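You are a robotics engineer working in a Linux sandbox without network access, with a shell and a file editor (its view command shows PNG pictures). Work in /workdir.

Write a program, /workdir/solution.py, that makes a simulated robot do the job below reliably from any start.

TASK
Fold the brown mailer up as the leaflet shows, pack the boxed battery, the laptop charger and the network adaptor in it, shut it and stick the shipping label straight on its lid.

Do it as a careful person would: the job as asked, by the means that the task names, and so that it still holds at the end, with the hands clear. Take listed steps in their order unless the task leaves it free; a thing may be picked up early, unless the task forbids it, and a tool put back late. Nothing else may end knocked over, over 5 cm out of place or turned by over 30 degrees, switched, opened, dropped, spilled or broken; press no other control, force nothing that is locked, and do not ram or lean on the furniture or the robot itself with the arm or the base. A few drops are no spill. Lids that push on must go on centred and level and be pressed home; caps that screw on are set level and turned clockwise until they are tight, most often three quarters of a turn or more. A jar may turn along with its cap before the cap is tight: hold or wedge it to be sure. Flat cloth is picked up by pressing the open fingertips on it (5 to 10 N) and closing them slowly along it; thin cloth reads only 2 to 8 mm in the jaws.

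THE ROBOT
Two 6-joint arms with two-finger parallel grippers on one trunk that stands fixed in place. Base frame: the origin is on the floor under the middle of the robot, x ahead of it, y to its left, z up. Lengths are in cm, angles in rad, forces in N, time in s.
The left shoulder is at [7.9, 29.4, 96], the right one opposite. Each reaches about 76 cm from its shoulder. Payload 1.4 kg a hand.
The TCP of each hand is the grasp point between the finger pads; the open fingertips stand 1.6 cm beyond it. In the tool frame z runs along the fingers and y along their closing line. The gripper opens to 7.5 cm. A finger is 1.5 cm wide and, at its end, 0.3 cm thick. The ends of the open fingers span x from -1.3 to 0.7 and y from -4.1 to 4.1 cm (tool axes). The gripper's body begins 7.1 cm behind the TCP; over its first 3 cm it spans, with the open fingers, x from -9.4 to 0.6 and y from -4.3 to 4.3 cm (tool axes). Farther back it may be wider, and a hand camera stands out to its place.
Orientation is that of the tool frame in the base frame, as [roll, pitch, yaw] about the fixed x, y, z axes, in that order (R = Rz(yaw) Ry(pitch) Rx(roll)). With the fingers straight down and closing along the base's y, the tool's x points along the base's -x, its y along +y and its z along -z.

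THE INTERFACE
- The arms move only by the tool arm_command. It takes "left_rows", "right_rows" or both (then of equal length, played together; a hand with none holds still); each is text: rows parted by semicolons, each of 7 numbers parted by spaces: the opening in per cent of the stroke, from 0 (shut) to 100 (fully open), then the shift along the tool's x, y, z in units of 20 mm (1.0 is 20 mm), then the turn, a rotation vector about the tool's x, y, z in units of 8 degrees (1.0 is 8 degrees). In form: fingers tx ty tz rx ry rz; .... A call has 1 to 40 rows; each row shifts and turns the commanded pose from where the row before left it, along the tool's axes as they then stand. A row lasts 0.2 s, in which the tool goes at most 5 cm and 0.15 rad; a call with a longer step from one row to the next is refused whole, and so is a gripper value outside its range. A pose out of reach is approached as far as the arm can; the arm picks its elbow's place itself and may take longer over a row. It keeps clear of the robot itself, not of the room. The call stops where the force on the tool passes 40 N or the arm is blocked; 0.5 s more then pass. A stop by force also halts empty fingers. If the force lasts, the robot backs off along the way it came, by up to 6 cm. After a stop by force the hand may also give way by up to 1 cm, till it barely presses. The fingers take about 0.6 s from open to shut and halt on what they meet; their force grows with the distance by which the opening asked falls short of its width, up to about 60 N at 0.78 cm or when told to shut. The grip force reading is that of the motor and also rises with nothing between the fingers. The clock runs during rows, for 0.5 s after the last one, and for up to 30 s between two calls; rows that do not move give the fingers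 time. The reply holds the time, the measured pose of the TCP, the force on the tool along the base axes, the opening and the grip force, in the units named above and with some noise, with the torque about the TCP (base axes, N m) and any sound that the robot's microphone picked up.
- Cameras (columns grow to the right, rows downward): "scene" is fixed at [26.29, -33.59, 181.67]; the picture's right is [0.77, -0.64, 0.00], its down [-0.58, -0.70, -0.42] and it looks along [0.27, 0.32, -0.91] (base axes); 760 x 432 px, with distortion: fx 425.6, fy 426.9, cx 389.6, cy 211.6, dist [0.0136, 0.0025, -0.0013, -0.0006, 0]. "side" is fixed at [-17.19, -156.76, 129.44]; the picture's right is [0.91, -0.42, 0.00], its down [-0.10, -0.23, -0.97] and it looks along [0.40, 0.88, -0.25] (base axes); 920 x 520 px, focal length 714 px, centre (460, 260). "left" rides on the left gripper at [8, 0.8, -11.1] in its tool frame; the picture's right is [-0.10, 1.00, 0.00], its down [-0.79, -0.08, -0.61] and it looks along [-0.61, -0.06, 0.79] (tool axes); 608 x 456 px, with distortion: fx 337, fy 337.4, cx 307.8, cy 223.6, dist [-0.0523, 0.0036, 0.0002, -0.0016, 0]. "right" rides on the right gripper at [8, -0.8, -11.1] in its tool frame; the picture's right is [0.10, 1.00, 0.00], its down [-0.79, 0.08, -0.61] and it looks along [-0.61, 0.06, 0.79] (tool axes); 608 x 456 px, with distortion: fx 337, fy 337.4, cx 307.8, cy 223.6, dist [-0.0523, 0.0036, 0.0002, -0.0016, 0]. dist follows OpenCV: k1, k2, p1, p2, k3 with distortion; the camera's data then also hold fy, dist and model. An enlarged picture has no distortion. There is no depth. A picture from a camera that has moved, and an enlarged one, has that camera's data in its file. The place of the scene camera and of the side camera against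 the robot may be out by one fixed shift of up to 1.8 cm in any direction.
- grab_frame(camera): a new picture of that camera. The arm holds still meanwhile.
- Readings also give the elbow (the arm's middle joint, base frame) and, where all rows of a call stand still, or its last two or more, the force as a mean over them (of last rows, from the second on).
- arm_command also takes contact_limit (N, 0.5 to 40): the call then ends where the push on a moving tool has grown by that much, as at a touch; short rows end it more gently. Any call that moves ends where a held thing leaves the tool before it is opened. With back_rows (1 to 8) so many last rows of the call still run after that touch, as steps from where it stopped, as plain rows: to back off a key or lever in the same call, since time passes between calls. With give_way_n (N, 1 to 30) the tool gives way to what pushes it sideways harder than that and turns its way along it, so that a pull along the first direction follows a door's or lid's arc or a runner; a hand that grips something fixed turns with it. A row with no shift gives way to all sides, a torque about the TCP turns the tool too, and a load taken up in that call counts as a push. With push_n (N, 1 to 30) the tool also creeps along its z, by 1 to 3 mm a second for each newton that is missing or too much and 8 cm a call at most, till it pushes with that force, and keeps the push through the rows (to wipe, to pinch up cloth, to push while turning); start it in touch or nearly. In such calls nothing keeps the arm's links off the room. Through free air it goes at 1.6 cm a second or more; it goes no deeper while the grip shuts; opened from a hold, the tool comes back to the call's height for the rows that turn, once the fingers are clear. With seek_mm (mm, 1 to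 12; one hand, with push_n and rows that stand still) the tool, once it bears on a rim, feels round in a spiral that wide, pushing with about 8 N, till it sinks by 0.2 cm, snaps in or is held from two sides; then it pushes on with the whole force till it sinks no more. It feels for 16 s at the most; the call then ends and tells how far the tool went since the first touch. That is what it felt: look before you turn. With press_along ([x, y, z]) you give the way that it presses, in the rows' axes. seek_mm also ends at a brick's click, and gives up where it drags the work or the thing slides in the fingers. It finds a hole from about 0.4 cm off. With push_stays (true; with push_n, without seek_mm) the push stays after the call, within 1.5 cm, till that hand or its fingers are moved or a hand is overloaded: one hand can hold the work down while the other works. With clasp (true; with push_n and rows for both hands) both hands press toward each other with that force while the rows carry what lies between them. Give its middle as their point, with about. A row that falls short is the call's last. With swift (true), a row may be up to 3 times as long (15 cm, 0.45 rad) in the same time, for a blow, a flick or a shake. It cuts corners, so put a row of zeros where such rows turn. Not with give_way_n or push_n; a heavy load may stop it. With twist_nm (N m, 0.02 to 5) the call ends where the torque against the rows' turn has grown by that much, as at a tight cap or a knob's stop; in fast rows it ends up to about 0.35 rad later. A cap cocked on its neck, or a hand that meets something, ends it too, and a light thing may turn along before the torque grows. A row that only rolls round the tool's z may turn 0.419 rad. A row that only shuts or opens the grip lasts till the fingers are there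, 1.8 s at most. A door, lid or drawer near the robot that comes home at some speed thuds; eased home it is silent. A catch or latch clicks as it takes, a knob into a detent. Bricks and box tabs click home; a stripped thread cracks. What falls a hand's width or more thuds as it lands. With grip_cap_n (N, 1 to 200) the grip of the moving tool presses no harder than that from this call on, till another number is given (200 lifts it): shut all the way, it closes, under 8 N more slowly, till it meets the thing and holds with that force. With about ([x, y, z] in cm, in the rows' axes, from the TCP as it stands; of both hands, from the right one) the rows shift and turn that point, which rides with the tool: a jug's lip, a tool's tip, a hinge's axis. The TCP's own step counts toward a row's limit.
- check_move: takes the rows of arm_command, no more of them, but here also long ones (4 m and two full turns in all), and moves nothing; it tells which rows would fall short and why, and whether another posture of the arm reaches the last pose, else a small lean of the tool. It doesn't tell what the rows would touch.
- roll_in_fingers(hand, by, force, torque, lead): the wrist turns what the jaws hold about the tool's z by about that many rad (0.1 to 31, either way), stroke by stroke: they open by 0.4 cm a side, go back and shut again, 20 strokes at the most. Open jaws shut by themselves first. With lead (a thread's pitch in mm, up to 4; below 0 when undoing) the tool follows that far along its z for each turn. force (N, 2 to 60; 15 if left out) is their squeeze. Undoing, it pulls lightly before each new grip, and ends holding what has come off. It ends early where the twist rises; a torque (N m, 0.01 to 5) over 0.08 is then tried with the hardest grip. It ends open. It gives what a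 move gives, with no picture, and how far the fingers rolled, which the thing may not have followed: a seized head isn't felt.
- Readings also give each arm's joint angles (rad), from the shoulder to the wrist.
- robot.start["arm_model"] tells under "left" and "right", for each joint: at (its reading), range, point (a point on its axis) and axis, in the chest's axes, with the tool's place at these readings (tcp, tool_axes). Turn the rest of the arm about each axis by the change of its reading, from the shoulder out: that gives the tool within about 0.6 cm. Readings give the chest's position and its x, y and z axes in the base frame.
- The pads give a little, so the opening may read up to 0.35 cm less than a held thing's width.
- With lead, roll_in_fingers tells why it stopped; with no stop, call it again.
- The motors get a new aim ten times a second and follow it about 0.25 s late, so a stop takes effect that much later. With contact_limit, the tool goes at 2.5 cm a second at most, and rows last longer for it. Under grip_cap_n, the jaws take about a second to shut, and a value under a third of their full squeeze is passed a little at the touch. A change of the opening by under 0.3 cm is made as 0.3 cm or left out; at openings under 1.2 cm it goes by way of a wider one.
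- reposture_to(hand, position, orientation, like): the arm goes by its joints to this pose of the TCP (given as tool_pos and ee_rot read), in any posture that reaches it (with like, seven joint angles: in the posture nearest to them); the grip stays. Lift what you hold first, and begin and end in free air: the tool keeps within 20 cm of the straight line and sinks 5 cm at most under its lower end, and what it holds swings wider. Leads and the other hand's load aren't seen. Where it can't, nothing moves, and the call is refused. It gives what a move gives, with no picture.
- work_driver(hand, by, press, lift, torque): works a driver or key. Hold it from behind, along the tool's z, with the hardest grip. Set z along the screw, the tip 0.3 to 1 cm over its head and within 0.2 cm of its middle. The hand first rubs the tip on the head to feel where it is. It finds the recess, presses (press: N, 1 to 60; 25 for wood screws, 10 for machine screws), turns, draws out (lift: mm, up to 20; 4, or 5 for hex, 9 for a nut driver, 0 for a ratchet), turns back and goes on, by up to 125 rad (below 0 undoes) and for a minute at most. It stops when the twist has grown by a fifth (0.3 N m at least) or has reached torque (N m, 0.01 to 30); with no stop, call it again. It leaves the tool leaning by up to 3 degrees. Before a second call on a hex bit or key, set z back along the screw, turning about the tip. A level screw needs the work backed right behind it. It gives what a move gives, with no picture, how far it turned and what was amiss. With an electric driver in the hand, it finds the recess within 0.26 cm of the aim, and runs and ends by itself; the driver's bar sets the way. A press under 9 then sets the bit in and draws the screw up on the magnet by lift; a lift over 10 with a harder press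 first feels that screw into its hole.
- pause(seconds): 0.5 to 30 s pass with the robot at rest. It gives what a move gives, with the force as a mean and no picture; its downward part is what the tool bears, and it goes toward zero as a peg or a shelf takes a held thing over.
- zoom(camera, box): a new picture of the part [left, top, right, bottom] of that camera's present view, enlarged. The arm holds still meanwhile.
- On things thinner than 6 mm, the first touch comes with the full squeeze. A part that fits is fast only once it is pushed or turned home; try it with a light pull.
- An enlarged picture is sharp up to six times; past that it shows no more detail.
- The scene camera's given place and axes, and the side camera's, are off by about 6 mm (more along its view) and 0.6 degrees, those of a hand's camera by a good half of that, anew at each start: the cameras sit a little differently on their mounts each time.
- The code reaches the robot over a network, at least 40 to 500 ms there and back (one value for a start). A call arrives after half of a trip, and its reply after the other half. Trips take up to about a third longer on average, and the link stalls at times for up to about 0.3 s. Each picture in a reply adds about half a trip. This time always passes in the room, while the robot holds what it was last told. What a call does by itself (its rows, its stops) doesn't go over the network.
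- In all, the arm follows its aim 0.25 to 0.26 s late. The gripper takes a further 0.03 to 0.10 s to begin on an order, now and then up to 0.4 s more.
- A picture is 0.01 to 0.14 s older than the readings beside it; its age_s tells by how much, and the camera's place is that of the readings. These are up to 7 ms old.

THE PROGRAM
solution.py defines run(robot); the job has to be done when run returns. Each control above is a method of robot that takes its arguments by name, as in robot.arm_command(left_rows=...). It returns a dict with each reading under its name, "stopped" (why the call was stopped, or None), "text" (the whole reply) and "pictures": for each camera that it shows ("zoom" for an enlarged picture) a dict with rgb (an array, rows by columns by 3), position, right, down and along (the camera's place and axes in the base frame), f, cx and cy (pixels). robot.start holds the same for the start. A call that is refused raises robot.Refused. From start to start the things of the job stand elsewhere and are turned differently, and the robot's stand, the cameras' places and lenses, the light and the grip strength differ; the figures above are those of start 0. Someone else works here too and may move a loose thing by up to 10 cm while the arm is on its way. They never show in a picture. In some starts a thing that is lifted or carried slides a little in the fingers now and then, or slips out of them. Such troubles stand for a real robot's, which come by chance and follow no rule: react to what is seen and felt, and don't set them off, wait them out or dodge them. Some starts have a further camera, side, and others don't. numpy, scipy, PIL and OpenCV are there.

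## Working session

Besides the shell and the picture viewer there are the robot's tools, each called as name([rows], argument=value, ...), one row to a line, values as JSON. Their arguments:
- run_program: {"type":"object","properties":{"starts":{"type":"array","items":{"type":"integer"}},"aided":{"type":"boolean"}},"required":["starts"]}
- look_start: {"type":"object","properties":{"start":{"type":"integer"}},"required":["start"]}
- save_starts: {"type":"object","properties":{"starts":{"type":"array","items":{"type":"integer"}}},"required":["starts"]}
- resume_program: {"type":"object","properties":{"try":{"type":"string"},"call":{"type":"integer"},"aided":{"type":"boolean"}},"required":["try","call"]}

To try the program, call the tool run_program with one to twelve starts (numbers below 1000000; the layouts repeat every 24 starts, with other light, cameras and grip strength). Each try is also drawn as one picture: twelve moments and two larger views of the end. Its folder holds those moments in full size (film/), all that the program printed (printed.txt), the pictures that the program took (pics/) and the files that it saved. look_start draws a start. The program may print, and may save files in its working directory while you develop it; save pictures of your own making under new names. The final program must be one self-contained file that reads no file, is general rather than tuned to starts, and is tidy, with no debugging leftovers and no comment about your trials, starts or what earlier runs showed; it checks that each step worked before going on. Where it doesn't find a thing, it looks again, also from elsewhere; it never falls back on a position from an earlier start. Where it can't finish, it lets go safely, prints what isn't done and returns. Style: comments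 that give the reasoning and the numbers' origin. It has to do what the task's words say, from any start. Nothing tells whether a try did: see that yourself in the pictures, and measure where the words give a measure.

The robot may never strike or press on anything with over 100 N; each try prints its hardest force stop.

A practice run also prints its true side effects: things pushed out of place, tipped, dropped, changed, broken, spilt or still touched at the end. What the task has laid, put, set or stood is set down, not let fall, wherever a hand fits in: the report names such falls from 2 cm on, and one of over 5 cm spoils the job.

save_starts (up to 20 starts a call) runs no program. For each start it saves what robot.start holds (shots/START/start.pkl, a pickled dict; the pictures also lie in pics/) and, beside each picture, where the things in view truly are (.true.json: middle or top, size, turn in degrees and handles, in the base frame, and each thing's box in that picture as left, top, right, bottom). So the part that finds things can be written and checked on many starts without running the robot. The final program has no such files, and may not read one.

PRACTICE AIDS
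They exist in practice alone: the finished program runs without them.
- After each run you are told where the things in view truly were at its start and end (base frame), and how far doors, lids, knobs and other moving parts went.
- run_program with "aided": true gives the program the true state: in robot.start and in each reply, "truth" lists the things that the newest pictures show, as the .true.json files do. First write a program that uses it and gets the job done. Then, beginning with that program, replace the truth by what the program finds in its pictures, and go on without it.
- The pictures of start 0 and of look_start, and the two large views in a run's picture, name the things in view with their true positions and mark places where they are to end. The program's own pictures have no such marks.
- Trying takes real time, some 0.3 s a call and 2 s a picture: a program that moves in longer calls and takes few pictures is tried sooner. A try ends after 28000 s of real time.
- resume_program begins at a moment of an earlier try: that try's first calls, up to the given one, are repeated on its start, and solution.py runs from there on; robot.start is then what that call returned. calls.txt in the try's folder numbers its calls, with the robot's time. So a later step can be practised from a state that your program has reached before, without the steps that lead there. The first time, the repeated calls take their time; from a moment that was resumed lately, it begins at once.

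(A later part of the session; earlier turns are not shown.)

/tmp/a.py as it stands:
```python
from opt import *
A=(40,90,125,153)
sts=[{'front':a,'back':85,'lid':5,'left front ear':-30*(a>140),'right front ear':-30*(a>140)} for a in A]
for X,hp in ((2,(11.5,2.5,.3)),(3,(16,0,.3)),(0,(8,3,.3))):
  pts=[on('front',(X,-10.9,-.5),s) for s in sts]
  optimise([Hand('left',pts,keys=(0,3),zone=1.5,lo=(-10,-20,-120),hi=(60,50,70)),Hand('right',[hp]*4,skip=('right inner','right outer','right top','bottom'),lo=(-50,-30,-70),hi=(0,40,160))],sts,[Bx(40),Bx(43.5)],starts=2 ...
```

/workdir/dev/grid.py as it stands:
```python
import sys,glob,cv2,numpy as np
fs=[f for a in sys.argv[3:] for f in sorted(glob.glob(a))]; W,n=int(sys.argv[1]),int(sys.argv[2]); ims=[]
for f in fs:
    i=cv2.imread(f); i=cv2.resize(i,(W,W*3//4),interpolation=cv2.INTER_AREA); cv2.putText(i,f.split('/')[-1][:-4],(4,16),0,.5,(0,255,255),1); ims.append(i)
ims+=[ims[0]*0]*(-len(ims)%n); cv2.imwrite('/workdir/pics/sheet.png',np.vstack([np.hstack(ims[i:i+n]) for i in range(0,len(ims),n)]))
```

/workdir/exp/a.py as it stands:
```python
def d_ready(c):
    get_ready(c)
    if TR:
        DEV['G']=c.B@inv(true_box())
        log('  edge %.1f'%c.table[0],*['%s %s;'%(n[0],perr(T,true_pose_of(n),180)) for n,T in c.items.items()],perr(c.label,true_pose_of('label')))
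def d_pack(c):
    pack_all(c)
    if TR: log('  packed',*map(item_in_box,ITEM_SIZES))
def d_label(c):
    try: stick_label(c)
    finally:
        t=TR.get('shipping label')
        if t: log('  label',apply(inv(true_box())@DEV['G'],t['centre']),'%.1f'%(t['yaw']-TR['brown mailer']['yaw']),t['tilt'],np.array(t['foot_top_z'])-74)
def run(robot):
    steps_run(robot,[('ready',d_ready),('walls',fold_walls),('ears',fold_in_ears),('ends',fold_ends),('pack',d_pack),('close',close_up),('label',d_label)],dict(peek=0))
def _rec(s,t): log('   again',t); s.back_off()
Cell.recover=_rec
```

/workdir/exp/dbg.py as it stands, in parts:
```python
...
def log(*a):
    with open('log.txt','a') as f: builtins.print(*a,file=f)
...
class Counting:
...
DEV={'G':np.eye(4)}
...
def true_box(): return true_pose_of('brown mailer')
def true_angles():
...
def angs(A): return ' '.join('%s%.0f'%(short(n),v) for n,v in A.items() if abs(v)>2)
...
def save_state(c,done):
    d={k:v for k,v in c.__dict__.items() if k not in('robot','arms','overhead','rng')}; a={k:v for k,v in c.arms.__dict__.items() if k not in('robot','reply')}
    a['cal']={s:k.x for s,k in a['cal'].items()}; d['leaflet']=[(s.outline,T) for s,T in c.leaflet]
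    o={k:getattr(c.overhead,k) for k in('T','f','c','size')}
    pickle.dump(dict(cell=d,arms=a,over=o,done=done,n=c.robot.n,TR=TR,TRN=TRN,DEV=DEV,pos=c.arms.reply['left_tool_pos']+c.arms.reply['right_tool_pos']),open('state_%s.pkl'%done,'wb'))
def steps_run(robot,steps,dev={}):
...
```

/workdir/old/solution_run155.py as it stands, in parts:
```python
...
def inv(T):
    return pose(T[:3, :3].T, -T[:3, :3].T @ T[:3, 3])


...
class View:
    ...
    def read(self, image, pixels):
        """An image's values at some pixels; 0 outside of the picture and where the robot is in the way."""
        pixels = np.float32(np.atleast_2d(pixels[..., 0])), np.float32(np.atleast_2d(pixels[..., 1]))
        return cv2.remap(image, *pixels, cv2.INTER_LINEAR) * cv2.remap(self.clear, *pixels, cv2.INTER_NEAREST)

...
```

```bash
cd /workdir; python3 - <<'E'
old=open('old/solution_run155.py').read()
open('/tmp/old87.py','w').write('OLD=%r\n'%old+'''
def run(robot):
    if np.linalg.norm(np.subtract(robot.start['pictures']['left']['position'],(28.01,30.99,106.58)))>.05:
        return steps_run(robot,[('ready',d_ready),('walls',fold_walls)],dict(peek=1))
    N={}; exec(OLD,N); robot=Counting(robot); c=N['Cell'](robot); ins=N['inspect']
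    def inspect2(cell,creases,*a):
        ins(cell,creases,*a); log(' see',robot.n,cell.pinching,cell.pinched,'est',angs({k:v for k,v in cell.angles.items() if k in creases}),'| true',angs(true_angles()))
    N['inspect']=inspect2
    for n,f in (('ready','get_ready'),('walls','fold_walls'),('ears','fold_in_ears')):
        N[f](c); log('==',n,robot.n)
        if n=='ready': DEV['G']=c.B@inv(true_box())
        save_state(c,n)
    for side in ('right','left'): N['raise_end'](c,N['Hand'](c,side))
    save_state(c,'raised'); log('== raised',robot.n)
    for side in ('left','right'): N['roll_end'](c,N['Hand'](c,side)); save_state(c,side); log('==',side,robot.n)
''')
E
python3 build.py exp/dbg.py exp/trk.py exp/a.py /tmp/old87.py
```

```text
(no output)
```

run_program(starts=[87,86,25,32,33,56], aided=true)

```text
start 87: the program ran to its end; ended at 1332 s after 485 calls; force stops 0; side effects: sp box lid is still touched; sp box left dust is still touched; picture: runs/168_start87/film.png
truly, at the start (base frame, cm): brown mailer middle [50.8, 15.6, 74.1], turned 54.0 degrees; boxed battery middle [54.6, 46.0, 74.8], turned 23.0 degrees; brown mailer inside top [50.4, 15.9, 74.3], turned 54.0 degrees; laptop charger middle [36.5, 45.6, 75.1], turned -72.0 degrees; network adaptor middle [31.9, -27.8, 74.8], turned 62.0 degrees; shipping label middle [45.5, -30.5, 81.5], turned -97.0 degrees; brown mailer lid middle [37.0, 25.5, 74.1], turned to -0.0 degrees (shut 90.0, open 0.0); brown mailer tuck flap middle [30.4, 30.1, 74.1], turned to -0.0 degrees (shut 90.0, open 0.0); brown mailer right lid wing middle [44.0, 35.1, 74.1], turned to 0.0 degrees (shut 90.0, open 0.0); brown mailer left inner wall middle [38.0, -2.2, 74.1], turned to 0.0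 degrees (shut 90.0, open 0.0); brown mailer back wall middle [43.8, 20.6, 74.1], turned to -0.0 degrees (shut 90.0, open 0.0); brown mailer left wall top middle [40.3, 1.0, 74.1], turned to 0.0 degrees (shut 90.0, open 0.0); brown mailer right back ear middle [51.0, 30.4, 74.1], turned to 0.0 degrees (shut 90.0, open 0.0); brown mailer left lid wing middle [30.2, 15.7, 74.1], turned to 0.0 degrees (shut 90.0, open 0.0); brown mailer left back ear middle [36.9, 10.6, 74.1], turned to 0.0 degrees (shut 90.0, open 0.0); brown mailer left outer wall middle [42.6, 4.2, 74.1], turned to -0.0 degrees (shut 90.0, open 0.0)
truly, at the end (base frame, cm): brown mailer middle [35.3, -4.4, 74.1], turned -94.0 degrees; boxed battery middle [45.5, 53.9, 74.8], turned 134.0 degrees; brown mailer inside top [35.7, -4.5, 74.3], turned -94.0 degrees; laptop charger middle [35.0, 47.9, 75.1], turned -46.0 degrees; network adaptor middle [46.5, -44.0, 74.8], turned -1.0 degrees; shipping label middle [45.5, -30.5, 81.5], turned -97.0 degrees; brown mailer left lid wing middle [43.3, 6.9, 85.8], turned to -1.1 degrees (shut 90.0, open 0.0); brown mailer left wall top middle [36.0, 5.6, 81.5], turned to 90.0 degrees (shut 90.0, open 0.0); brown mailer left back ear middle [39.7, 5.3, 78.1], turned to 89.3 degrees (shut 90.0, open 0.0); brown mailer lid middle [42.5, -4.9, 85.9], turned to 12.5 degrees (shut 90.0, open 0.0); brown mailer left inner wall middle [35.9, 5.2, 77.9], turned to 89.4 degrees (shut 90.0, open 0.0); brown mailer left outer wall middle [36.0, 5.9, 77.8], turned to 89.6 degrees (shut 90.0, open 0.0); brown mailer tuck flap middle [43.0, -4.9, 93.9], turned to 0.0 degrees (shut 90.0, open 0.0); brown mailer back wall middle [41.2, -4.8, 77.7], turned to 73.8 degrees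 (shut 90.0, open 0.0); brown mailer left front ear middle [33.2, 5.7, 77.7], turned to 89.4 degrees (shut 90.0, open 0.0); brown mailer front wall middle [30.4, -4.1, 77.8], turned to 89.4 degrees (shut 90.0, open 0.0)
truly, parts that move: brown mailer lid turns from 90 (shut) to 0 (open) degrees: -0 at the start, -0 to 12.5 on the way, 12.5 at the end; brown mailer tuck flap turns from 90 (shut) to 0 (open) degrees: -0 at the start, -0 to -0 on the way, 0 at the end; brown mailer right lid wing turns from 90 (shut) to 0 (open) degrees: 0 at the start, -0.2 to 1.6 on the way, 0.2 at the end; brown mailer left inner wall turns from 90 (shut) to 0 (open) degrees: 0 at the start, 0 to 111.2 on the way, 89.4 at the end; brown mailer back wall turns from 90 (shut) to 0 (open) degrees: -0 at the start, -0 to 148.8 on the way, 73.8 at the end; brown mailer left wall top turns from 90 (shut) to 0 (open) degrees: 0 at the start, -0.4 to 90.3 on the way, 90 at the end; brown mailer right back ear turns from 90 (shut) to 0 (open) degrees: 0 at the start, -28.6 to 141.3 on the way, 89.3 at the end; brown mailer left lid wing turns from 90 (shut) to 0 (open) degrees: 0 at the start, -1.7 to 2.1 on the way, -1.1 at the end

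start 86: the program ran to its end; ended at 586 s after 261 calls; force stops 0; side effects: none; picture: runs/168_start86/film.png
truly, at the start (base frame, cm): brown mailer middle [47.6, 2.0, 74.1], turned -120.0 degrees; boxed battery middle [52.0, 40.3, 74.8], turned 109.0 degrees; brown mailer inside top [47.9, 1.8, 74.3], turned -120.0 degrees; laptop charger middle [31.2, 43.1, 75.1], turned 69.0 degrees; network adaptor middle [36.7, -32.8, 74.8], turned -91.0 degrees; shipping label middle [56.2, -30.5, 81.5], turned -108.0 degrees; brown mailer right front ear middle [34.3, -4.4, 74.1], turned to -0.0 degrees (shut 90.0, open 0.0); brown mailer right wall top middle [38.7, -13.7, 74.1], turned to 0.0 degrees (shut 90.0, open 0.0); brown mailer right outer wall middle [40.7, -10.2, 74.1], turned to -0.0 degrees (shut 90.0, open 0.0); brown mailer right inner wall middle [36.8, -17.0, 74.1], turned to 0.0 degrees (shut 90.0, open 0.0); brown mailer front wall middle [40.2, 6.2, 74.1], turned to -0.0 degrees (shut 90.0, open 0.0); brown mailer right back ear middle [48.9, -12.7, 74.1], turned to 0.0 degrees (shut 90.0, open 0.0); brown mailer back wall middle [55.0, -2.3, 74.1], turned to -0.0 degrees (shut 90.0, open 0.0); brown mailer left front ear middle [46.3, 16.7, 74.1], turned to -0.0 degrees (shut 90.0, open 0.0); brown mailer right lid wing middle [56.3, -16.7, 74.1], turned to 0.0 degrees (shut 90.0, open 0.0); brown mailer left outer wall middle [54.5, 14.1, 74.1], turned to -0.0 degrees (shut 90.0, open 0.0)
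truly, at the end (base frame, cm): brown mailer middle [41.3, 0.3, 74.1], turned -80.0 degrees; boxed battery middle [52.0, 40.3, 74.8], turned 109.0 degrees; brown mailer inside top [41.7, 0.4, 74.3], turned -80.0 degrees; laptop charger middle [31.2, 43.1, 75.1], turned 69.0 degrees; network adaptor middle [36.7, -32.8, 74.8], turned -91.0 degrees; shipping label middle [56.2, -30.5, 81.5], turned -108.0 degrees; brown mailer left inner wall middle [37.5, 21.8, 74.2], turned to 0.2 degrees (shut 90.0, open 0.0); brown mailer left lid wing middle [44.9, 13.0, 86.0], turned to 0.2 degrees (shut 90.0, open 0.0); brown mailer left wall top middle [38.2, 18.0, 74.2], turned to 0.2 degrees (shut 90.0, open 0.0); brown mailer left front ear middle [33.9, 11.3, 77.6], turned to -1.2 degrees (shut 90.0, open 0.0); brown mailer right front ear middle [38.2, -12.6, 77.6], turned to -1.2 degrees (shut 90.0, open 0.0); brown mailer right inner wall middle [45.2, -21.2, 74.2], turned to 0.3 degrees (shut 90.0, open 0.0); brown mailer left outer wall middle [38.9, 14.1, 74.1], turned to -0.0 degrees (shut 90.0, open 0.0); brown mailer right wall top middle [44.5, -17.4, 74.2], turned to -0.4 degrees (shut 90.0, open 0.0); brown mailer left back ear middle [44.8, 13.2, 77.6], turned to -12.2 degrees (shut 90.0, open 0.0); brown mailer right lid wing middle [49.1, -10.3, 86.0], turned to 0.1 degrees (shut 90.0, open 0.0)
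truly, parts that move: brown mailer right front ear turns from 90 (shut) to 0 (open) degrees: -0 at the start, -12.1 to 0.1 on the way, -1.2 at the end; brown mailer right wall top turns from 90 (shut) to 0 (open) degrees: 0 at the start, -0.4 to 0.2 on the way, -0.4 at the end; brown mailer right outer wall turns from 90 (shut) to 0 (open) degrees: -0 at the start, -0.1 to 3.6 on the way, 0 at the end; brown mailer right inner wall turns from 90 (shut) to 0 (open) degrees: 0 at the start, -0.1 to 0.4 on the way, 0.3 at the end; brown mailer front wall turns from 90 (shut) to 0 (open) degrees: -0 at the start, -0 to 142.3 on the way, 83.2 at the end; brown mailer right back ear turns from 90 (shut) to 0 (open) degrees: 0 at the start, -29.5 to 0.3 on the way, -12.2 at the end; brown mailer back wall turns from 90 (shut) to 0 (open) degrees: -0 at the start, -0.2 to 149 on the way, 85.2 at the end; brown mailer left front ear turns from 90 (shut) to 0 (open) degrees: -0 at the start, -12.1 to 0.1 on the way, -1.2 at the end
Still to do: raise the front wall.

start 25: the program ran to its end; ended at 444 s after 185 calls; force stops 0; side effects: none; picture: runs/168_start25/film.png
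truly, at the start (base frame, cm): brown mailer middle [47.5, -4.1, 74.1], turned -110.0 degrees; boxed battery middle [57.1, 28.3, 74.8], turned 23.0 degrees; brown mailer inside top [47.9, -4.2, 74.3], turned -110.0 degrees; laptop charger middle [47.8, 43.0, 75.1], turned 1.0 degrees; network adaptor middle [30.8, -29.4, 74.8], turned 145.0 degrees; shipping label middle [55.2, -39.0, 81.5], turned -70.0 degrees; brown mailer right front ear middle [35.4, -12.6, 74.1], turned to -0.0 degrees (shut 90.0, open 0.0); brown mailer left front ear middle [43.8, 10.2, 74.1], turned to -0.0 degrees (shut 90.0, open 0.0); brown mailer right outer wall middle [42.7, -17.2, 74.1], turned to -0.0 degrees (shut 90.0, open 0.0); brown mailer front wall middle [39.5, -1.2, 74.1], turned to -0.0 degrees (shut 90.0, open 0.0); brown mailer right wall top middle [41.3, -21.0, 74.1], turned to 0.0 degrees (shut 90.0, open 0.0); brown mailer right inner wall middle [39.9, -24.6, 74.1], turned to 0.0 degrees (shut 90.0, open 0.0); brown mailer left outer wall middle [52.3, 9.0, 74.1], turned to -0.0 degrees (shut 90.0, open 0.0); brown mailer right back ear middle [51.2, -18.4, 74.1], turned to 0.0 degrees (shut 90.0, open 0.0); brown mailer left wall top middle [53.7, 12.8, 74.1], turned to 0.0 degrees (shut 90.0, open 0.0); brown mailer left inner wall middle [55.1, 16.4, 74.1], turned to 0.0 degrees (shut 90.0, open 0.0)
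truly, at the end (base frame, cm): brown mailer middle [46.9, -0.2, 74.1], turned -82.0 degrees; boxed battery middle [31.9, 44.1, 74.8], turned 90.0 degrees; brown mailer inside top [47.3, -0.2, 74.3], turned -82.0 degrees; laptop charger middle [47.8, 43.0, 75.1], turned 1.0 degrees; network adaptor middle [30.8, -29.4, 74.8], turned 145.0 degrees; shipping label middle [55.2, -39.0, 81.5], turned -70.0 degrees; brown mailer left inner wall middle [43.8, 21.4, 74.2], turned to 0.3 degrees (shut 90.0, open 0.0); brown mailer right front ear middle [41.3, -13.3, 76.6], turned to 0.0 degrees (shut 90.0, open 0.0); brown mailer left wall top middle [44.3, 17.6, 74.2], turned to -0.1 degrees (shut 90.0, open 0.0); brown mailer left front ear middle [37.9, 10.7, 76.6], turned to -0.0 degrees (shut 90.0, open 0.0); brown mailer right inner wall middle [50.0, -21.9, 74.2], turned to 0.2 degrees (shut 90.0, open 0.0); brown mailer left lid wing middle [51.1, 12.3, 86.0], turned to 0.0 degrees (shut 90.0, open 0.0); brown mailer right wall top middle [49.4, -18.1, 74.2], turned to 0.2 degrees (shut 90.0, open 0.0); brown mailer left outer wall middle [44.9, 13.6, 74.2], turned to 0.0 degrees (shut 90.0, open 0.0); label feeder middle [59.4, -37.5, 77.7], turned -70.0 degrees; brown mailer right outer wall middle [48.9, -14.1, 74.2], turned to 0.3 degrees (shut 90.0, open 0.0)
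truly, parts that move: brown mailer right front ear turns from 90 (shut) to 0 (open) degrees: -0 at the start, -0 to -0 on the way, 0 at the end; brown mailer left front ear turns from 90 (shut) to 0 (open) degrees: -0 at the start, -0 to -0 on the way, -0 at the end; brown mailer right outer wall turns from 90 (shut) to 0 (open) degrees: -0 at the start, -0 to 6.4 on the way, 0.3 at the end; brown mailer front wall turns from 90 (shut) to 0 (open) degrees: -0 at the start, -0 to 87.4 on the way, 44.8 at the end; brown mailer right wall top turns from 90 (shut) to 0 (open) degrees: 0 at the start, 0 to 0.2 on the way, 0.2 at the end; brown mailer right inner wall turns from 90 (shut) to 0 (open) degrees: 0 at the start, 0 to 0.2 on the way, 0.2 at the end; brown mailer left outer wall turns from 90 (shut) to 0 (open) degrees: -0 at the start, -0.4 to 3.4 on the way, 0 at the end; brown mailer right back ear turns from 90 (shut) to 0 (open) degrees: 0 at the start, -30.2 to 0.2 on the way, -13.1 at the end

start 32: the program ran to its end; ended at 399 s after 187 calls; force stops 0; side effects: none; picture: runs/168_start32/film.png
truly, at the start (base frame, cm): brown mailer middle [31.4, 4.0, 74.1], turned -106.0 degrees; boxed battery middle [50.7, 36.2, 74.8], turned 78.0 degrees; brown mailer inside top [31.8, 3.9, 74.3], turned -106.0 degrees; laptop charger middle [37.3, 41.3, 75.1], turned -82.0 degrees; network adaptor middle [28.9, -42.4, 74.8], turned -94.0 degrees; shipping label middle [52.6, -27.8, 81.5], turned -69.0 degrees; brown mailer right outer wall middle [27.6, -9.5, 74.1], turned to -0.0 degrees (shut 90.0, open 0.0); brown mailer right wall top middle [26.5, -13.3, 74.1], turned to 0.0 degrees (shut 90.0, open 0.0); brown mailer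 right back ear middle [36.1, -10.0, 74.1], turned to 0.0 degrees (shut 90.0, open 0.0); brown mailer right inner wall middle [25.4, -17.1, 74.1], turned to 0.0 degrees (shut 90.0, open 0.0); brown mailer left front ear middle [26.6, 18.0, 74.1], turned to -0.0 degrees (shut 90.0, open 0.0); brown mailer left outer wall middle [35.2, 17.5, 74.1], turned to -0.0 degrees (shut 90.0, open 0.0); brown mailer right lid wing middle [44.3, -12.0, 74.1], turned to 0.0 degrees (shut 90.0, open 0.0); brown mailer right front ear middle [20.0, -5.4, 74.1], turned to -0.0 degrees (shut 90.0, open 0.0); brown mailer left wall top middle [36.3, 21.3, 74.1], turned to 0.0 degrees (shut 90.0, open 0.0); brown mailer left inner wall middle [37.3, 25.0, 74.1], turned to 0.0 degrees (shut 90.0, open 0.0)
truly, at the end (base frame, cm): brown mailer middle [39.7, -0.6, 74.1], turned -83.0 degrees; boxed battery middle [50.7, 36.2, 74.8], turned 78.0 degrees; brown mailer inside top [40.1, -0.5, 74.3], turned -83.0 degrees; laptop charger middle [38.0, 44.0, 75.1], turned -46.0 degrees; network adaptor middle [28.9, -42.4, 74.8], turned -94.0 degrees; shipping label middle [52.6, -27.8, 81.5], turned -69.0 degrees; brown mailer left inner wall middle [37.2, 21.1, 74.2], turned to 0.3 degrees (shut 90.0, open 0.0); brown mailer right inner wall middle [42.2, -22.3, 74.2], turned to 0.2 degrees (shut 90.0, open 0.0); brown mailer right front ear middle [35.7, -13.3, 77.6], turned to -1.2 degrees (shut 90.0, open 0.0); brown mailer left wall top middle [37.7, 17.3, 74.2], turned to -0.3 degrees (shut 90.0, open 0.0); brown mailer left lid wing middle [44.3, 11.9, 86.0], turned to 0.0 degrees (shut 90.0, open 0.0); brown mailer left front ear middle [32.9, 10.8, 77.6], turned to -1.2 degrees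 (shut 90.0, open 0.0); brown mailer right wall top middle [41.8, -18.5, 74.2], turned to 0.3 degrees (shut 90.0, open 0.0); brown mailer right lid wing middle [47.1, -11.7, 86.0], turned to 0.1 degrees (shut 90.0, open 0.0); brown mailer left outer wall middle [38.1, 13.3, 74.2], turned to 0.0 degrees (shut 90.0, open 0.0); brown mailer right outer wall middle [41.3, -14.5, 74.1], turned to -0.0 degrees (shut 90.0, open 0.0)
truly, parts that move: brown mailer right outer wall turns from 90 (shut) to 0 (open) degrees: -0 at the start, -0 to 6.4 on the way, -0 at the end; brown mailer right wall top turns from 90 (shut) to 0 (open) degrees: 0 at the start, 0 to 0.3 on the way, 0.3 at the end; brown mailer right back ear turns from 90 (shut) to 0 (open) degrees: 0 at the start, -27 to 0.2 on the way, -10.4 at the end; brown mailer right inner wall turns from 90 (shut) to 0 (open) degrees: 0 at the start, 0 to 0.2 on the way, 0.2 at the end; brown mailer left front ear turns from 90 (shut) to 0 (open) degrees: -0 at the start, -6.6 to 0.5 on the way, -1.2 at the end; brown mailer left outer wall turns from 90 (shut) to 0 (open) degrees: -0 at the start, -0.1 to 3.4 on the way, 0 at the end; brown mailer right lid wing turns from 90 (shut) to 0 (open) degrees: 0 at the start, 0 to 0.1 on the way, 0.1 at the end; brown mailer right front ear turns from 90 (shut) to 0 (open) degrees: -0 at the start, -6.6 to -0 on the way, -1.2 at the end

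start 33: the program ran to its end; ended at 400 s after 179 calls; force stops 0; side effects: none; picture: runs/168_start33/film.png
truly, at the start (base frame, cm): brown mailer middle [45.6, 6.7, 74.1], turned -110.0 degrees; boxed battery middle [54.6, 42.4, 74.8], turned 57.0 degrees; brown mailer inside top [46.0, 6.5, 74.3], turned -110.0 degrees; laptop charger middle [35.1, 46.7, 75.1], turned -83.0 degrees; network adaptor middle [49.6, -25.4, 74.8], turned 17.0 degrees; shipping label middle [53.8, -37.1, 81.5], turned -91.0 degrees; brown mailer left front ear middle [41.9, 21.0, 74.1], turned to -0.0 degrees (shut 90.0, open 0.0); brown mailer front wall middle [37.6, 9.6, 74.1], turned to -0.0 degrees (shut 90.0, open 0.0); brown mailer left outer wall middle [50.5, 19.8, 74.1], turned to -0.0 degrees (shut 90.0, open 0.0); brown mailer right front ear middle [33.6, -1.9, 74.1], turned to -0.0 degrees (shut 90.0, open 0.0); brown mailer left wall top middle [51.8, 23.6, 74.1], turned to 0.0 degrees (shut 90.0, open 0.0); brown mailer right wall top middle [39.5, -10.2, 74.1], turned to 0.0 degrees (shut 90.0, open 0.0); brown mailer left inner wall middle [53.2, 27.2, 74.1], turned to 0.0 degrees (shut 90.0, open 0.0); brown mailer right inner wall middle [38.1, -13.9, 74.1], turned to 0.0 degrees (shut 90.0, open 0.0); brown mailer right outer wall middle [40.8, -6.5, 74.1], turned to -0.0 degrees (shut 90.0, open 0.0); brown mailer left back ear middle [57.7, 15.2, 74.1], turned to 0.0 degrees (shut 90.0, open 0.0)
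truly, at the end (base frame, cm): brown mailer middle [41.0, -0.5, 74.1], turned -88.0 degrees; boxed battery middle [54.6, 42.4, 74.8], turned 57.0 degrees; brown mailer inside top [41.4, -0.4, 74.3], turned -88.0 degrees; laptop charger middle [35.1, 46.7, 75.1], turned -83.0 degrees; network adaptor middle [40.5, -38.0, 74.8], turned 0.0 degrees; shipping label middle [53.8, -37.1, 81.5], turned -91.0 degrees; brown mailer left inner wall middle [40.3, 21.4, 74.2], turned to 0.3 degrees (shut 90.0, open 0.0); brown mailer right inner wall middle [41.8, -22.3, 74.2], turned to 0.0 degrees (shut 90.0, open 0.0); brown mailer right front ear middle [36.0, -12.8, 77.6], turned to -1.2 degrees (shut 90.0, open 0.0); brown mailer left wall top middle [40.4, 17.5, 74.2], turned to -0.3 degrees (shut 90.0, open 0.0); brown mailer right wall top middle [41.6, -18.4, 74.2], turned to 0.1 degrees (shut 90.0, open 0.0); brown mailer left front ear middle [35.2, 11.5, 77.6], turned to -1.2 degrees (shut 90.0, open 0.0); brown mailer left lid wing middle [46.5, 11.6, 86.0], turned to 0.0 degrees (shut 90.0, open 0.0); brown mailer right lid wing middle [47.2, -12.1, 86.0], turned to 0.1 degrees (shut 90.0, open 0.0); brown mailer right outer wall middle [41.5, -14.4, 74.1], turned to -0.0 degrees (shut 90.0, open 0.0); brown mailer left outer wall middle [40.6, 13.5, 74.2], turned to 0.0 degrees (shut 90.0, open 0.0)
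truly, parts that move: brown mailer left front ear turns from 90 (shut) to 0 (open) degrees: -0 at the start, -5.9 to 0.5 on the way, -1.2 at the end; brown mailer front wall turns from 90 (shut) to 0 (open) degrees: -0 at the start, -0 to 139 on the way, 81.2 at the end; brown mailer left outer wall turns from 90 (shut) to 0 (open) degrees: -0 at the start, -0 to 3.2 on the way, 0 at the end; brown mailer right front ear turns from 90 (shut) to 0 (open) degrees: -0 at the start, -5.9 to 0.1 on the way, -1.2 at the end; brown mailer left wall top turns from 90 (shut) to 0 (open) degrees: 0 at the start, -0.4 to 0.2 on the way, -0.3 at the end; brown mailer right wall top turns from 90 (shut) to 0 (open) degrees: 0 at the start, 0 to 0.1 on the way, 0.1 at the end; brown mailer left inner wall turns from 90 (shut) to 0 (open) degrees: 0 at the start, 0 to 0.4 on the way, 0.3 at the end; brown mailer right inner wall turns from 90 (shut) to 0 (open) degrees: 0 at the start, 0 to 0 on the way, 0 at the end

start 56: the program ran to its end; ended at 463 s after 217 calls; force stops 0; side effects: none; picture: runs/168_start56/film.png
truly, at the start (base frame, cm): brown mailer middle [31.4, 4.0, 74.1], turned -106.0 degrees; boxed battery middle [50.7, 36.2, 74.8], turned 78.0 degrees; brown mailer inside top [31.8, 3.9, 74.3], turned -106.0 degrees; laptop charger middle [37.3, 41.3, 75.1], turned -82.0 degrees; network adaptor middle [28.9, -42.4, 74.8], turned -94.0 degrees; shipping label middle [52.6, -27.8, 81.5], turned -69.0 degrees; brown mailer left front ear middle [26.6, 18.0, 74.1], turned to -0.0 degrees (shut 90.0, open 0.0); brown mailer left outer wall middle [35.2, 17.5, 74.1], turned to -0.0 degrees (shut 90.0, open 0.0); brown mailer left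 wall top middle [36.3, 21.3, 74.1], turned to 0.0 degrees (shut 90.0, open 0.0); brown mailer front wall middle [23.2, 6.3, 74.1], turned to -0.0 degrees (shut 90.0, open 0.0); brown mailer left back ear middle [42.8, 13.4, 74.1], turned to 0.0 degrees (shut 90.0, open 0.0); brown mailer left inner wall middle [37.3, 25.0, 74.1], turned to 0.0 degrees (shut 90.0, open 0.0); brown mailer back wall middle [39.6, 1.7, 74.1], turned to -0.0 degrees (shut 90.0, open 0.0); brown mailer left lid wing middle [50.8, 10.8, 74.1], turned to 0.0 degrees (shut 90.0, open 0.0); brown mailer right front ear middle [20.0, -5.4, 74.1], turned to -0.0 degrees (shut 90.0, open 0.0); brown mailer lid middle [47.7, -0.6, 74.1], turned to -0.0 degrees (shut 90.0, open 0.0)
truly, at the end (base frame, cm): brown mailer middle [39.3, 0.9, 74.1], turned -83.0 degrees; boxed battery middle [50.7, 36.2, 74.8], turned 78.0 degrees; brown mailer inside top [39.7, 1.0, 74.3], turned -83.0 degrees; laptop charger middle [37.5, 44.3, 75.1], turned -180.0 degrees; network adaptor middle [28.9, -42.4, 74.8], turned -94.0 degrees; shipping label middle [52.6, -27.8, 81.5], turned -69.0 degrees; brown mailer left inner wall middle [36.7, 22.6, 74.2], turned to 0.3 degrees (shut 90.0, open 0.0); brown mailer left lid wing middle [43.6, 13.4, 86.0], turned to 0.0 degrees (shut 90.0, open 0.0); brown mailer left wall top middle [37.1, 18.8, 74.2], turned to -0.4 degrees (shut 90.0, open 0.0); brown mailer right inner wall middle [41.9, -20.8, 74.2], turned to 0.1 degrees (shut 90.0, open 0.0); brown mailer left front ear middle [32.4, 12.3, 77.6], turned to -1.1 degrees (shut 90.0, open 0.0); brown mailer right front ear middle [35.3, -11.8, 77.6], turned to -1.1 degrees (shut 90.0, open 0.0); brown mailer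 right wall top middle [41.4, -16.9, 74.2], turned to 0.1 degrees (shut 90.0, open 0.0); brown mailer left outer wall middle [37.6, 14.8, 74.2], turned to 0.0 degrees (shut 90.0, open 0.0); brown mailer right lid wing middle [46.4, -10.2, 86.0], turned to 0.2 degrees (shut 90.0, open 0.0); brown mailer left back ear middle [43.4, 13.6, 77.6], turned to -12.0 degrees (shut 90.0, open 0.0)
truly, parts that move: brown mailer left front ear turns from 90 (shut) to 0 (open) degrees: -0 at the start, -6.8 to 0.4 on the way, -1.1 at the end; brown mailer left outer wall turns from 90 (shut) to 0 (open) degrees: -0 at the start, -0.2 to 3.3 on the way, 0 at the end; brown mailer left wall top turns from 90 (shut) to 0 (open) degrees: 0 at the start, -0.4 to 0.1 on the way, -0.4 at the end; brown mailer front wall turns from 90 (shut) to 0 (open) degrees: -0 at the start, -0 to 139.8 on the way, 81.6 at the end; brown mailer left back ear turns from 90 (shut) to 0 (open) degrees: 0 at the start, -28.9 to 0 on the way, -12 at the end; brown mailer left inner wall turns from 90 (shut) to 0 (open) degrees: 0 at the start, 0 to 0.4 on the way, 0.3 at the end; brown mailer back wall turns from 90 (shut) to 0 (open) degrees: -0 at the start, -0 to 148.8 on the way, 85.3 at the end; brown mailer left lid wing turns from 90 (shut) to 0 (open) degrees: 0 at the start, 0 to 0 on the way, 0 at the end
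```

```bash
cd /workdir; for s in 86 25 32 33 56; do echo "### $s"; sed -n '/edge [lr]/,$p' runs/168_start$s/log.txt | cut -c1-150 | head -42; done; echo '### 87'; sed -n '/== ears/,$p' runs/168_start87/log.txt | cut -c1-220
```

```text
### 86
    edge r [  3.6 -10.    0.3] lag [ 0.1 -0.5 -0. ] F [ 0.  6. -2.] w3.45 | -0.1 0.3 1.0  
    walked r [ 2.3 -4.5  4.5] lag [ 1.5 -5.5 -2.9] F [ 0. -1.  2.] w3.41 | -0.1 0.3 1.0  
   slip
    span r [ 8.8 -7.4  0.3] lag [ 0.2 -0.9 -0.4] F [ 0.  7. -7.] w7.50 | -0.1 0.5 2.0  
    grip r [ 8.7 -7.8 -0.2] lag [0.3 0.3 0.3] F [  0.   2. -17.] w7.18 | -0.1 0.5 2.0  
    bent r [ 8.7 -7.3  2. ] lag [0.3 0.4 0.2] F [  0.  -2. -17.] w6.72 | -0.1 0.5 2.0  f32
    edge r [ 3.5 -9.5  0.5] lag [ 0.2 -1.  -0.2] F [ 0.  6. -2.] w3.45 | -0.1 0.6 2.0  f8
    walked r [ 3.1 -8.2  2. ] lag [ 0.6 -1.3 -0.4] F [1. 5. 3.] w3.46 | -0.1 0.6 2.0  f28
    up r [ 3.7 -3.1 12.5] lag [ 0.5 -1.2 -0.9] F [ 0. -2.  2.] w3.41 | -0.1 0.6 2.0  f11
    tipped r [ 4.6 -3.1 13.9] lag [ 0.4 -1.1 -1.2] F [ 0. -2.  1.] w0.00 | -0.1 0.6 2.0  f12
    under r [  4.6 -10.    1. ] lag [ 0.4 -0.6 -0.4] F [ 0. -2.  1.] w0.00 | -0.1 0.6 2.0  f6
    apex r [ 6.9 -7.9  3.2] lag [-1.9  2.5  2.6] F [ 0.  1. -2.] w0.00 | -0.1 0.6 2.0  f9
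  see 152 f6 b-3 l2
PRINT Still to do: raise the front wall.
   place 42.2 0.2 -79 -> 40.5 0.0 -82
  see 157 
   slide 3 3 3.2 [array([-14.9,  -5.6]), array([14.9,  5.6])]
    down l [16.3 -7.  -0.2] lag [-0.3  0.2  0.3] F [ 0. -0. -4.] w0.00 | -0.2 -0.2 0.1  f9
    down r [16.   6.6 -0.2] lag [0.1 0.1 0.3] F [ 0.  0. -5.] w0.00 | -0.2 -0.2 0.1  f9
      2 slipped -0.3 [ 0.7 -0.5 -0. ] [-0.7 -1.   0. ]
  see 170 moved -0.5 1.3 1.4 
   place 41.8 0.7 -81 -> 40.5 0.0 -82
   slide 3 3 3.2 [array([-14.9,  -5.6]), array([14.9,  5.6])]
    down l [16.4 -6.9 -0.2] lag [-0.4  0.2  0.3] F [ 0.  0. -4.] w0.00 | -0.1 -0.3 0.1  f9
    down r [16.1  6.6 -0.1] lag [-0.1  0.1  0.2] F [ 0.  0. -5.] w0.00 | -0.1 -0.3 0.1  f9
      2 slipped -0.1 [ 0.9  0.1 -0.1] [-0.4 -0.5  0.1]
  see 184 
    edge r [  3.4 -10.5   0.2] lag [ 0.3 -0.   0. ] F [ 0.  7. -3.] w3.46 | -0.1 -0.3 0.4  f3
    walked r [ 3.2 -9.7  2.1] lag [ 0.6 -0.8 -0.4] F [0. 6. 1.] w3.45 | -0.1 -0.2 0.4 1 f21
    up r [ 4. -5. 12.] lag [0.2 0.  0.2] F [0. 0. 3.] w3.41 | -0.2 0.7 0.4 36 f23 b36 lo6 ro3
    tipped r [ 4.7 -3.7 12.9] lag [0.3 0.1 0.2] F [0. 1. 2.] w0.00 | -0.1 1.5 0.4 49 f20 b49 lo6 ro3
    under r [  5.1 -10.7   0.5] lag [-0.1  0.1  0.1] F [-0.  0.  0.] w0.00 | -0.1 -0.3 0.4  f27 b21
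    apex r [ 4.9 -5.4  5.7] lag [ 0.1 -0.   0.1] F [0. 4. 1.] w0.00 | -0.1 -0.3 0.4  f88 b21
  see 225 f46 b20 l2
    apex l [ 4.1 -2.   4. ] lag [-1.1  2.   0.4] F [ -2.  -7. -12.] w0.00 | -0.1 0.0 0.3  f44 b149 l7 lbe-30 rbe-30
  see 242 b87 l-0 fl-1 lbe-13 rbe-15
    apex l [-3.5 -0.7  3.5] lag [-0.5  0.3  0.6] F [ 0.  8. -9.] w0.00 | -0.1 -0.0 0.1  f142 b85 lfe-12 rfe-12 lbe-12 rbe-12
  see 258 f84
== walls n261 t586 p64 cpu33 41.2 0.0 -79 
### 25
    edge l [  3.8 -10.    0.1] lag [-0.1 -0.5  0.1] F [ 0.  6. -1.] w3.45 | -0.1 0.2 -0.6  
    walked l [ 2.4 -5.2  4.1] lag [ 1.3 -4.9 -2.5] F [ 0. -0.  1.] w3.39 | -0.1 0.2 -0.6  
   slip
    span l [ 8.8 -7.7  0.1] lag [ 0.2 -0.7 -0.2] F [ 0.  6. -6.] w7.50 | -0.1 0.3 -0.6  
    grip l [ 8.8 -8.  -0.3] lag [0.2 0.4 0.4] F [  0.   2. -16.] w6.99 | -0.1 0.3 -1.6  
    bent l [ 8.8 -7.5  1.6] lag [0.2 0.4 0.5] F [  0.  -2. -16.] w6.96 | -0.1 0.3 -1.6  f32
    edge l [ 3.5 -9.8  0.3] lag [ 0.2 -0.7 -0. ] F [ 0.  6. -2.] w3.39 | -0.1 0.3 -1.6  f6
    walked l [ 3.2 -8.6  2.3] lag [ 0.6 -1.2 -0.7] F [0. 6. 1.] w3.42 | -0.2 0.4 -1.6 1 f26
    up l [ 3.9 -4.6 11.7] lag [0.3 0.1 0.1] F [1. 1. 2.] w3.36 | -0.1 1.2 -1.6 34 f23 b34 lo2 ro5
    tipped l [ 4.8 -4.3 12.7] lag [0.2 0.1 0. ] F [1. 1. 2.] w0.00 | -0.1 1.8 -1.6 45 f20 b44 lo3 ro6
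    under l [  5.2 -10.7   0.7] lag [-0.2  0.1 -0.1] F [-0.  1. -2.] w0.00 | -0.2 0.3 -1.6  f21 b19
    apex l [ 5.  -5.4  5.9] lag [ 0.   0.  -0.1] F [-0.  5. -1.] w0.00 | -0.2 0.3 -1.6  f80 b19
  see 149 f45 b17 l1
    apex r [ 4.2 -1.9  3.9] lag [-1.2  1.8  0.5] F [ -2.  -7. -12.] w0.00 | -0.0 0.1 -0.5  f40 b149 l8 lbe-30 rbe-30
  see 166 b86 l4 fl-4 lbe-19/-13 rbe-11
    apex r [-0.5 -1.6  0.4] lag [-3.5  1.2  3.7] F [ 1.  2. -1.] w0.00 | 0.3 3.9 9.6  f76 b84 lbe-13 rbe-13
  see 182 moved 0.4 1.4 1.7 ERR -0.3 -2.5 -7.8 f85/45
== walls n185 t443 p49 cpu22 44.4 -0.6 -90 
### 32
    edge l [ 4.2 -9.9  0.1] lag [-0.5 -0.6  0.2] F [-0.  5. -1.] w3.45 | 0.2 0.4 -0.3  
    walked l [ 2.9 -6.2  3.2] lag [ 0.8 -3.8 -1.6] F [ 0. -0.  1.] w3.40 | 0.2 0.4 -0.3  
   slip
    span l [ 9.2 -8.3  0. ] lag [-0.2 -0.1 -0.1] F [-0.  7. -7.] w7.50 | 0.2 0.4 -0.3  
    grip l [ 9.1 -8.2 -0.3] lag [-0.1 -0.1  0.5] F [ -0.   1. -15.] w7.00 | 0.2 0.5 -0.3  
    bent l [ 9.  -7.6  1.6] lag [ 0.  -0.1  0.6] F [ -0.  -2. -16.] w6.95 | 0.2 0.5 -0.3  f31
    edge l [ 4.1 -9.8  0.1] lag [-0.4 -0.6  0.2] F [-0.  5. -1.] w3.42 | 0.2 0.5 -0.3  f3
    walked l [ 3.9 -9.   1.9] lag [-0.1 -0.9 -0.3] F [-1.  6.  0.] w3.42 | 0.2 0.5 -0.3 1 f20
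    up l [ 4.1 -4.7 11.6] lag [0.  0.2 0.2] F [0. 2. 2.] w3.40 | 0.2 1.4 -0.3 35 f21 b35 lo2 ro6
    tipped l [ 5.  -4.4 12.5] lag [0.  0.1 0.2] F [0. 1. 1.] w0.00 | 0.2 2.0 -0.3 45 f18 b45 lo3 ro6
    under l [  4.9 -10.8   0.6] lag [ 0.1  0.2 -0. ] F [-0.  1. -1.] w0.00 | 0.2 0.4 -0.3  f20 b18
    apex l [ 4.9 -5.4  5.8] lag [ 0.1 -0.  -0. ] F [0. 4. 0.] w0.00 | 0.2 0.4 -0.3  f82 b18
  see 151 f43 b18 l2
    apex r [ 3.9 -1.7  3.8] lag [-0.9  1.6  0.5] F [ -2.  -7. -11.] w0.00 | 0.2 -0.0 0.2  f40 b148 l6 lbe-27 rbe-27
   CLIP draw_off r j4 0.08
   CLIP draw_off r j4 0.14
   CLIP draw_off r j4 0.24
   CLIP go r j4 0.29
  see 168 b81 l8/1 fl-5/0 lbe-12 rbe-5/-10
    apex r [-3.5 -0.6  3.8] lag [-0.5  0.2  0.3] F [ -1.   9. -11.] w0.00 | 0.3 -0.0 0.2  f139 b84 lfe-7 rfe-7 lbe-10 rbe-10
  see 184 f83
== walls n187 t399 p50 cpu21 38.7 -0.5 -83 
### 33
    edge l [  4.  -10.7   0.2] lag [-0.4  0.2  0. ] F [-0.  7. -3.] w3.47 | 0.2 -0.3 -0.6  
    walked l [  4.  -10.4   1.6] lag [-0.2 -0.4  0.1] F [-0.  6.  2.] w3.47 | 0.2 -0.2 -0.6 3 f5 b3
    up l [ 4.1 -5.2 12.1] lag [0.  0.1 0.3] F [1. 0. 3.] w3.43 | 0.1 1.1 -0.6 42 f8 b42 ro6
    tipped l [ 4.9 -4.4 12.2] lag [0.1 0.2 0.5] F [1. 0. 3.] w0.00 | 0.2 1.6 -0.6 51 f7 b51 lo3 ro6
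    under l [  5.  -10.7   0.3] lag [-0.   0.1  0.3] F [ 1. -2.  3.] w0.00 | 0.1 -0.3 -0.6  f27 b22
    apex l [ 5.  -5.6  5.5] lag [0.  0.2 0.3] F [0. 4. 1.] w0.00 | 0.1 -0.3 -0.6  f87 b22
  see 143 f47 b22 l-1
    apex r [ 4.  -1.7  3.7] lag [-1.   1.7  0.6] F [ -2.  -7. -11.] w0.00 | 0.3 0.1 -0.0  f44 b148 l7 lbe-27 rbe-27
   CLIP draw_off r j4 0.16
  see 160 b84 l3 fl2 lbe-16/-11 rbe-10
    apex r [-3.1 -0.4  3.5] lag [-0.9  0.   0.6] F [-0.  7. -9.] w0.00 | 0.4 0.0 0.2  f139 b85 lfe-6 rfe-6 lbe-11 rbe-11
  see 176 f83
== walls n179 t400 p50 cpu23 40.3 -0.3 -88 
### 56
    edge l [  4.3 -10.3   0. ] lag [-0.7 -0.2  0.2] F [-1.  6. -2.] w3.44 | -0.1 -0.3 0.5  
    walked l [  4.3 -10.    1.6] lag [-0.5 -0.4  0.1] F [-0.  6.  1.] w3.46 | -0.1 -0.2 -0.5 5 f4 b5
    up l [ 4.4 -4.8 12. ] lag [-0.2 -0.1  0.2] F [-0.  1.  2.] w3.40 | -0.2 1.1 -0.5 43 f7 b43 lo2 ro6
    tipped l [ 5.2 -4.2 12.3] lag [-0.2  0.   0.4] F [ 1. -0.  3.] w0.00 | -0.1 1.6 -0.5 51 f7 b51 lo3 ro6
    under l [  5.  -11.1   0.4] lag [-0.   0.5  0.2] F [-0.  2. -1.] w0.00 | -0.1 -0.2 -0.5  f21 b22
    apex l [ 5.  -5.3  5.6] lag [ 0.  -0.1  0.1] F [0. 3. 2.] w0.00 | -0.1 -0.2 -0.5  f86 b22
  see 181 f46 b20 l2
    apex r [ 4.2 -1.7  4. ] lag [-1.2  1.6  0.4] F [ -3.  -7. -12.] w0.00 | 0.1 0.1 0.0  f43 b149 l7 lbe-29 rbe-29
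   CLIP draw_off r j4 0.10
   CLIP draw_off r j4 0.20
   CLIP go r j4 0.27
  see 198 b84 l5 fl-1 lbe-17 rbe-9
    apex r [-3.4 -0.7  3.8] lag [-0.6  0.3  0.3] F [ -1.   9. -11.] w0.00 | 0.2 -0.0 0.4  f140 b85 lfe-7 rfe-7 lbe-12 rbe-12
  see 214 f81
== walls n217 t463 p68 cpu25 38.9 0.7 -83 
### 87
== ears 358
 see 361 left front est  | true f88 b82 lfe86 rfe93 lbe70 rbe81
 see 379 left front est b79 ro44 | true f89 b77 lfe86 rfe93 lbe70 rbe88 ro44
 see 392 None front est f82 | true f83 b77 lfe86 rfe93 lbe70 rbe81 ro43
 see 414 right front est b74 lo43 | true f88 b72 lfe86 rfe93 lbe70 rbe81 lo44 ro43
== raised 414
    431 heard: click
 see 444 right front est b76 lo87 | true f88 b74 lfe89 rfe93 lbe89 rbe81 lo90 ro40 lt90 li89
== left 444
 see 457 None front est f87 | true f88 b74 lfe89 rfe93 lbe89 rbe81 lo90 ro40 lt90 li89
    470 heard: click
   SHORT 470 right hand out of reach, approached as far as the arm can: row 10 (row 10: the arm would meet the robot's body; short by 0.6 cm and 0.017 rad)
   SHORT 472 right hand out of reach, approached as far as the arm can: row 2 (row 2: the arm would meet the robot's body; short by 0.8 cm and 0.017 rad)
 see 485 left lid est b82 ro91 | true f89 b74 l12 lfe89 rfe89 lbe89 rbe89 lo90 ro90 lt90 rt89 li89 ri90
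== right 485
```

```bash
cd /workdir; P=runs/168_start25/pics; ls $P | grep png | tail -12 | tr '\n' ' '; sed -n '160,182p' runs/168_start25/calls.txt | tr '\n' ';'; F=$(ls $P/*.png | tail -9); python3 dev/grid.py 520 3 $F
```

```text
163_scene.png 171_zoom.png 174_right.png 177_right.png 186_scene.png 190_zoom.png 193_right.png 197_right.png 204_scene.png 208_zoom.png 211_right.png 214_right.png 160 375.6 s arm_command;161 376.9 s pause;162 377.3 s grab_frame;163 380.5 s arm_command;164 381.8 s pause;165 382.1 s grab_frame;166 385.6 s arm_command;167 396.5 s arm_command;168 401.8 s arm_command;169 403.6 s arm_command;170 408.4 s pause;171 408.7 s grab_frame;172 412.9 s arm_command;173 414.6 s arm_command;174 418.8 s arm_command;175 419.1 s zoom;176 423.1 s arm_command;177 424.4 s pause;178 424.7 s grab_frame;179 428.0 s arm_command;180 429.3 s pause;181 429.6 s grab_frame;182 433.1 s arm_command;
```

View /workdir/pics/sheet.png

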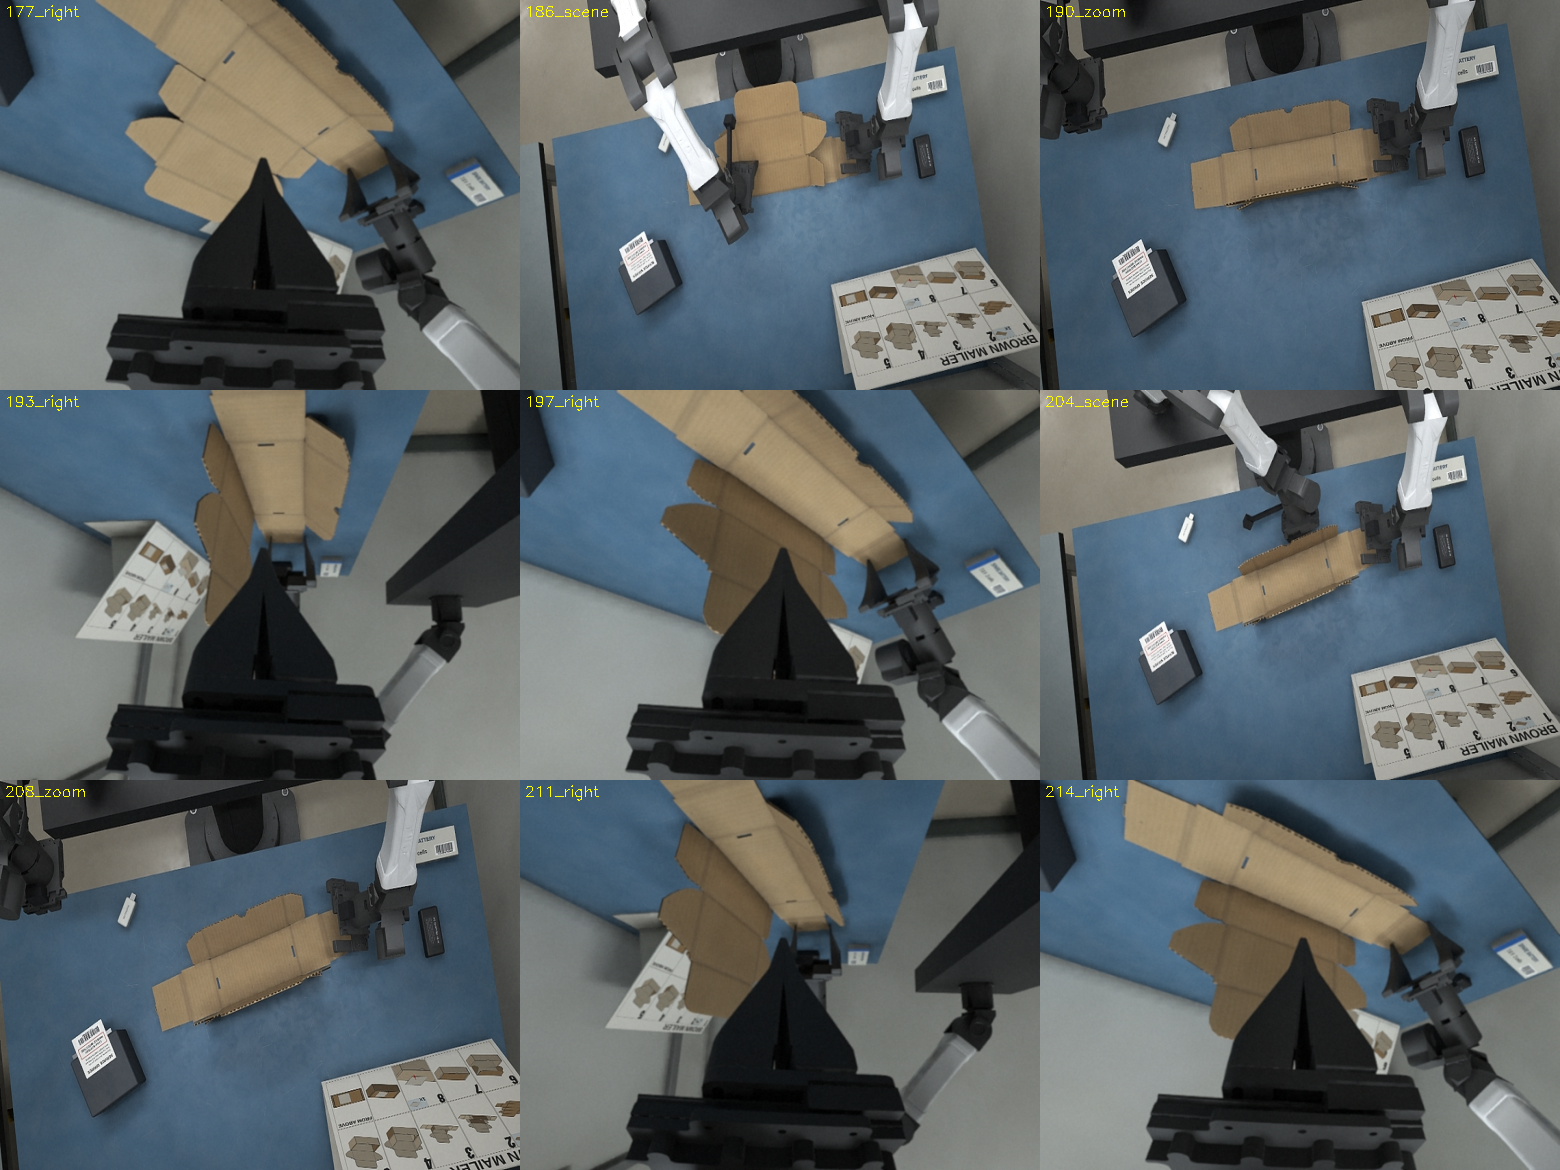

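```bash
cd /workdir; ls dev; grep -l "ins_" dev/*.py; grep -H -E "see .*moved" runs/1[45]*/log.txt | grep -E " f[0-9]+(/[0-9]+)?$" | cut -c1-120 | head -20
```

```text
b
brief.sh
cal6.pkl
calfit.py
calmodel.py
calsave.py
dry.py
e1.py
ed.py
grid.py
hand.py
ins.py
insdata.py
kin0.py
lab.sh
last
last.sh
layouts.py
lib.py
log
names.py
opt.py
ov.py
p1.py
plan.py
probe.py
py
rect.py
sheet.py
slides.py
state.py
stiff.py
t1.py
t2.py
t3.py
t4.py
t5.py
t6.py
tops.py
trk_eval.py
util.py
x.sh
dev/t1.py
```

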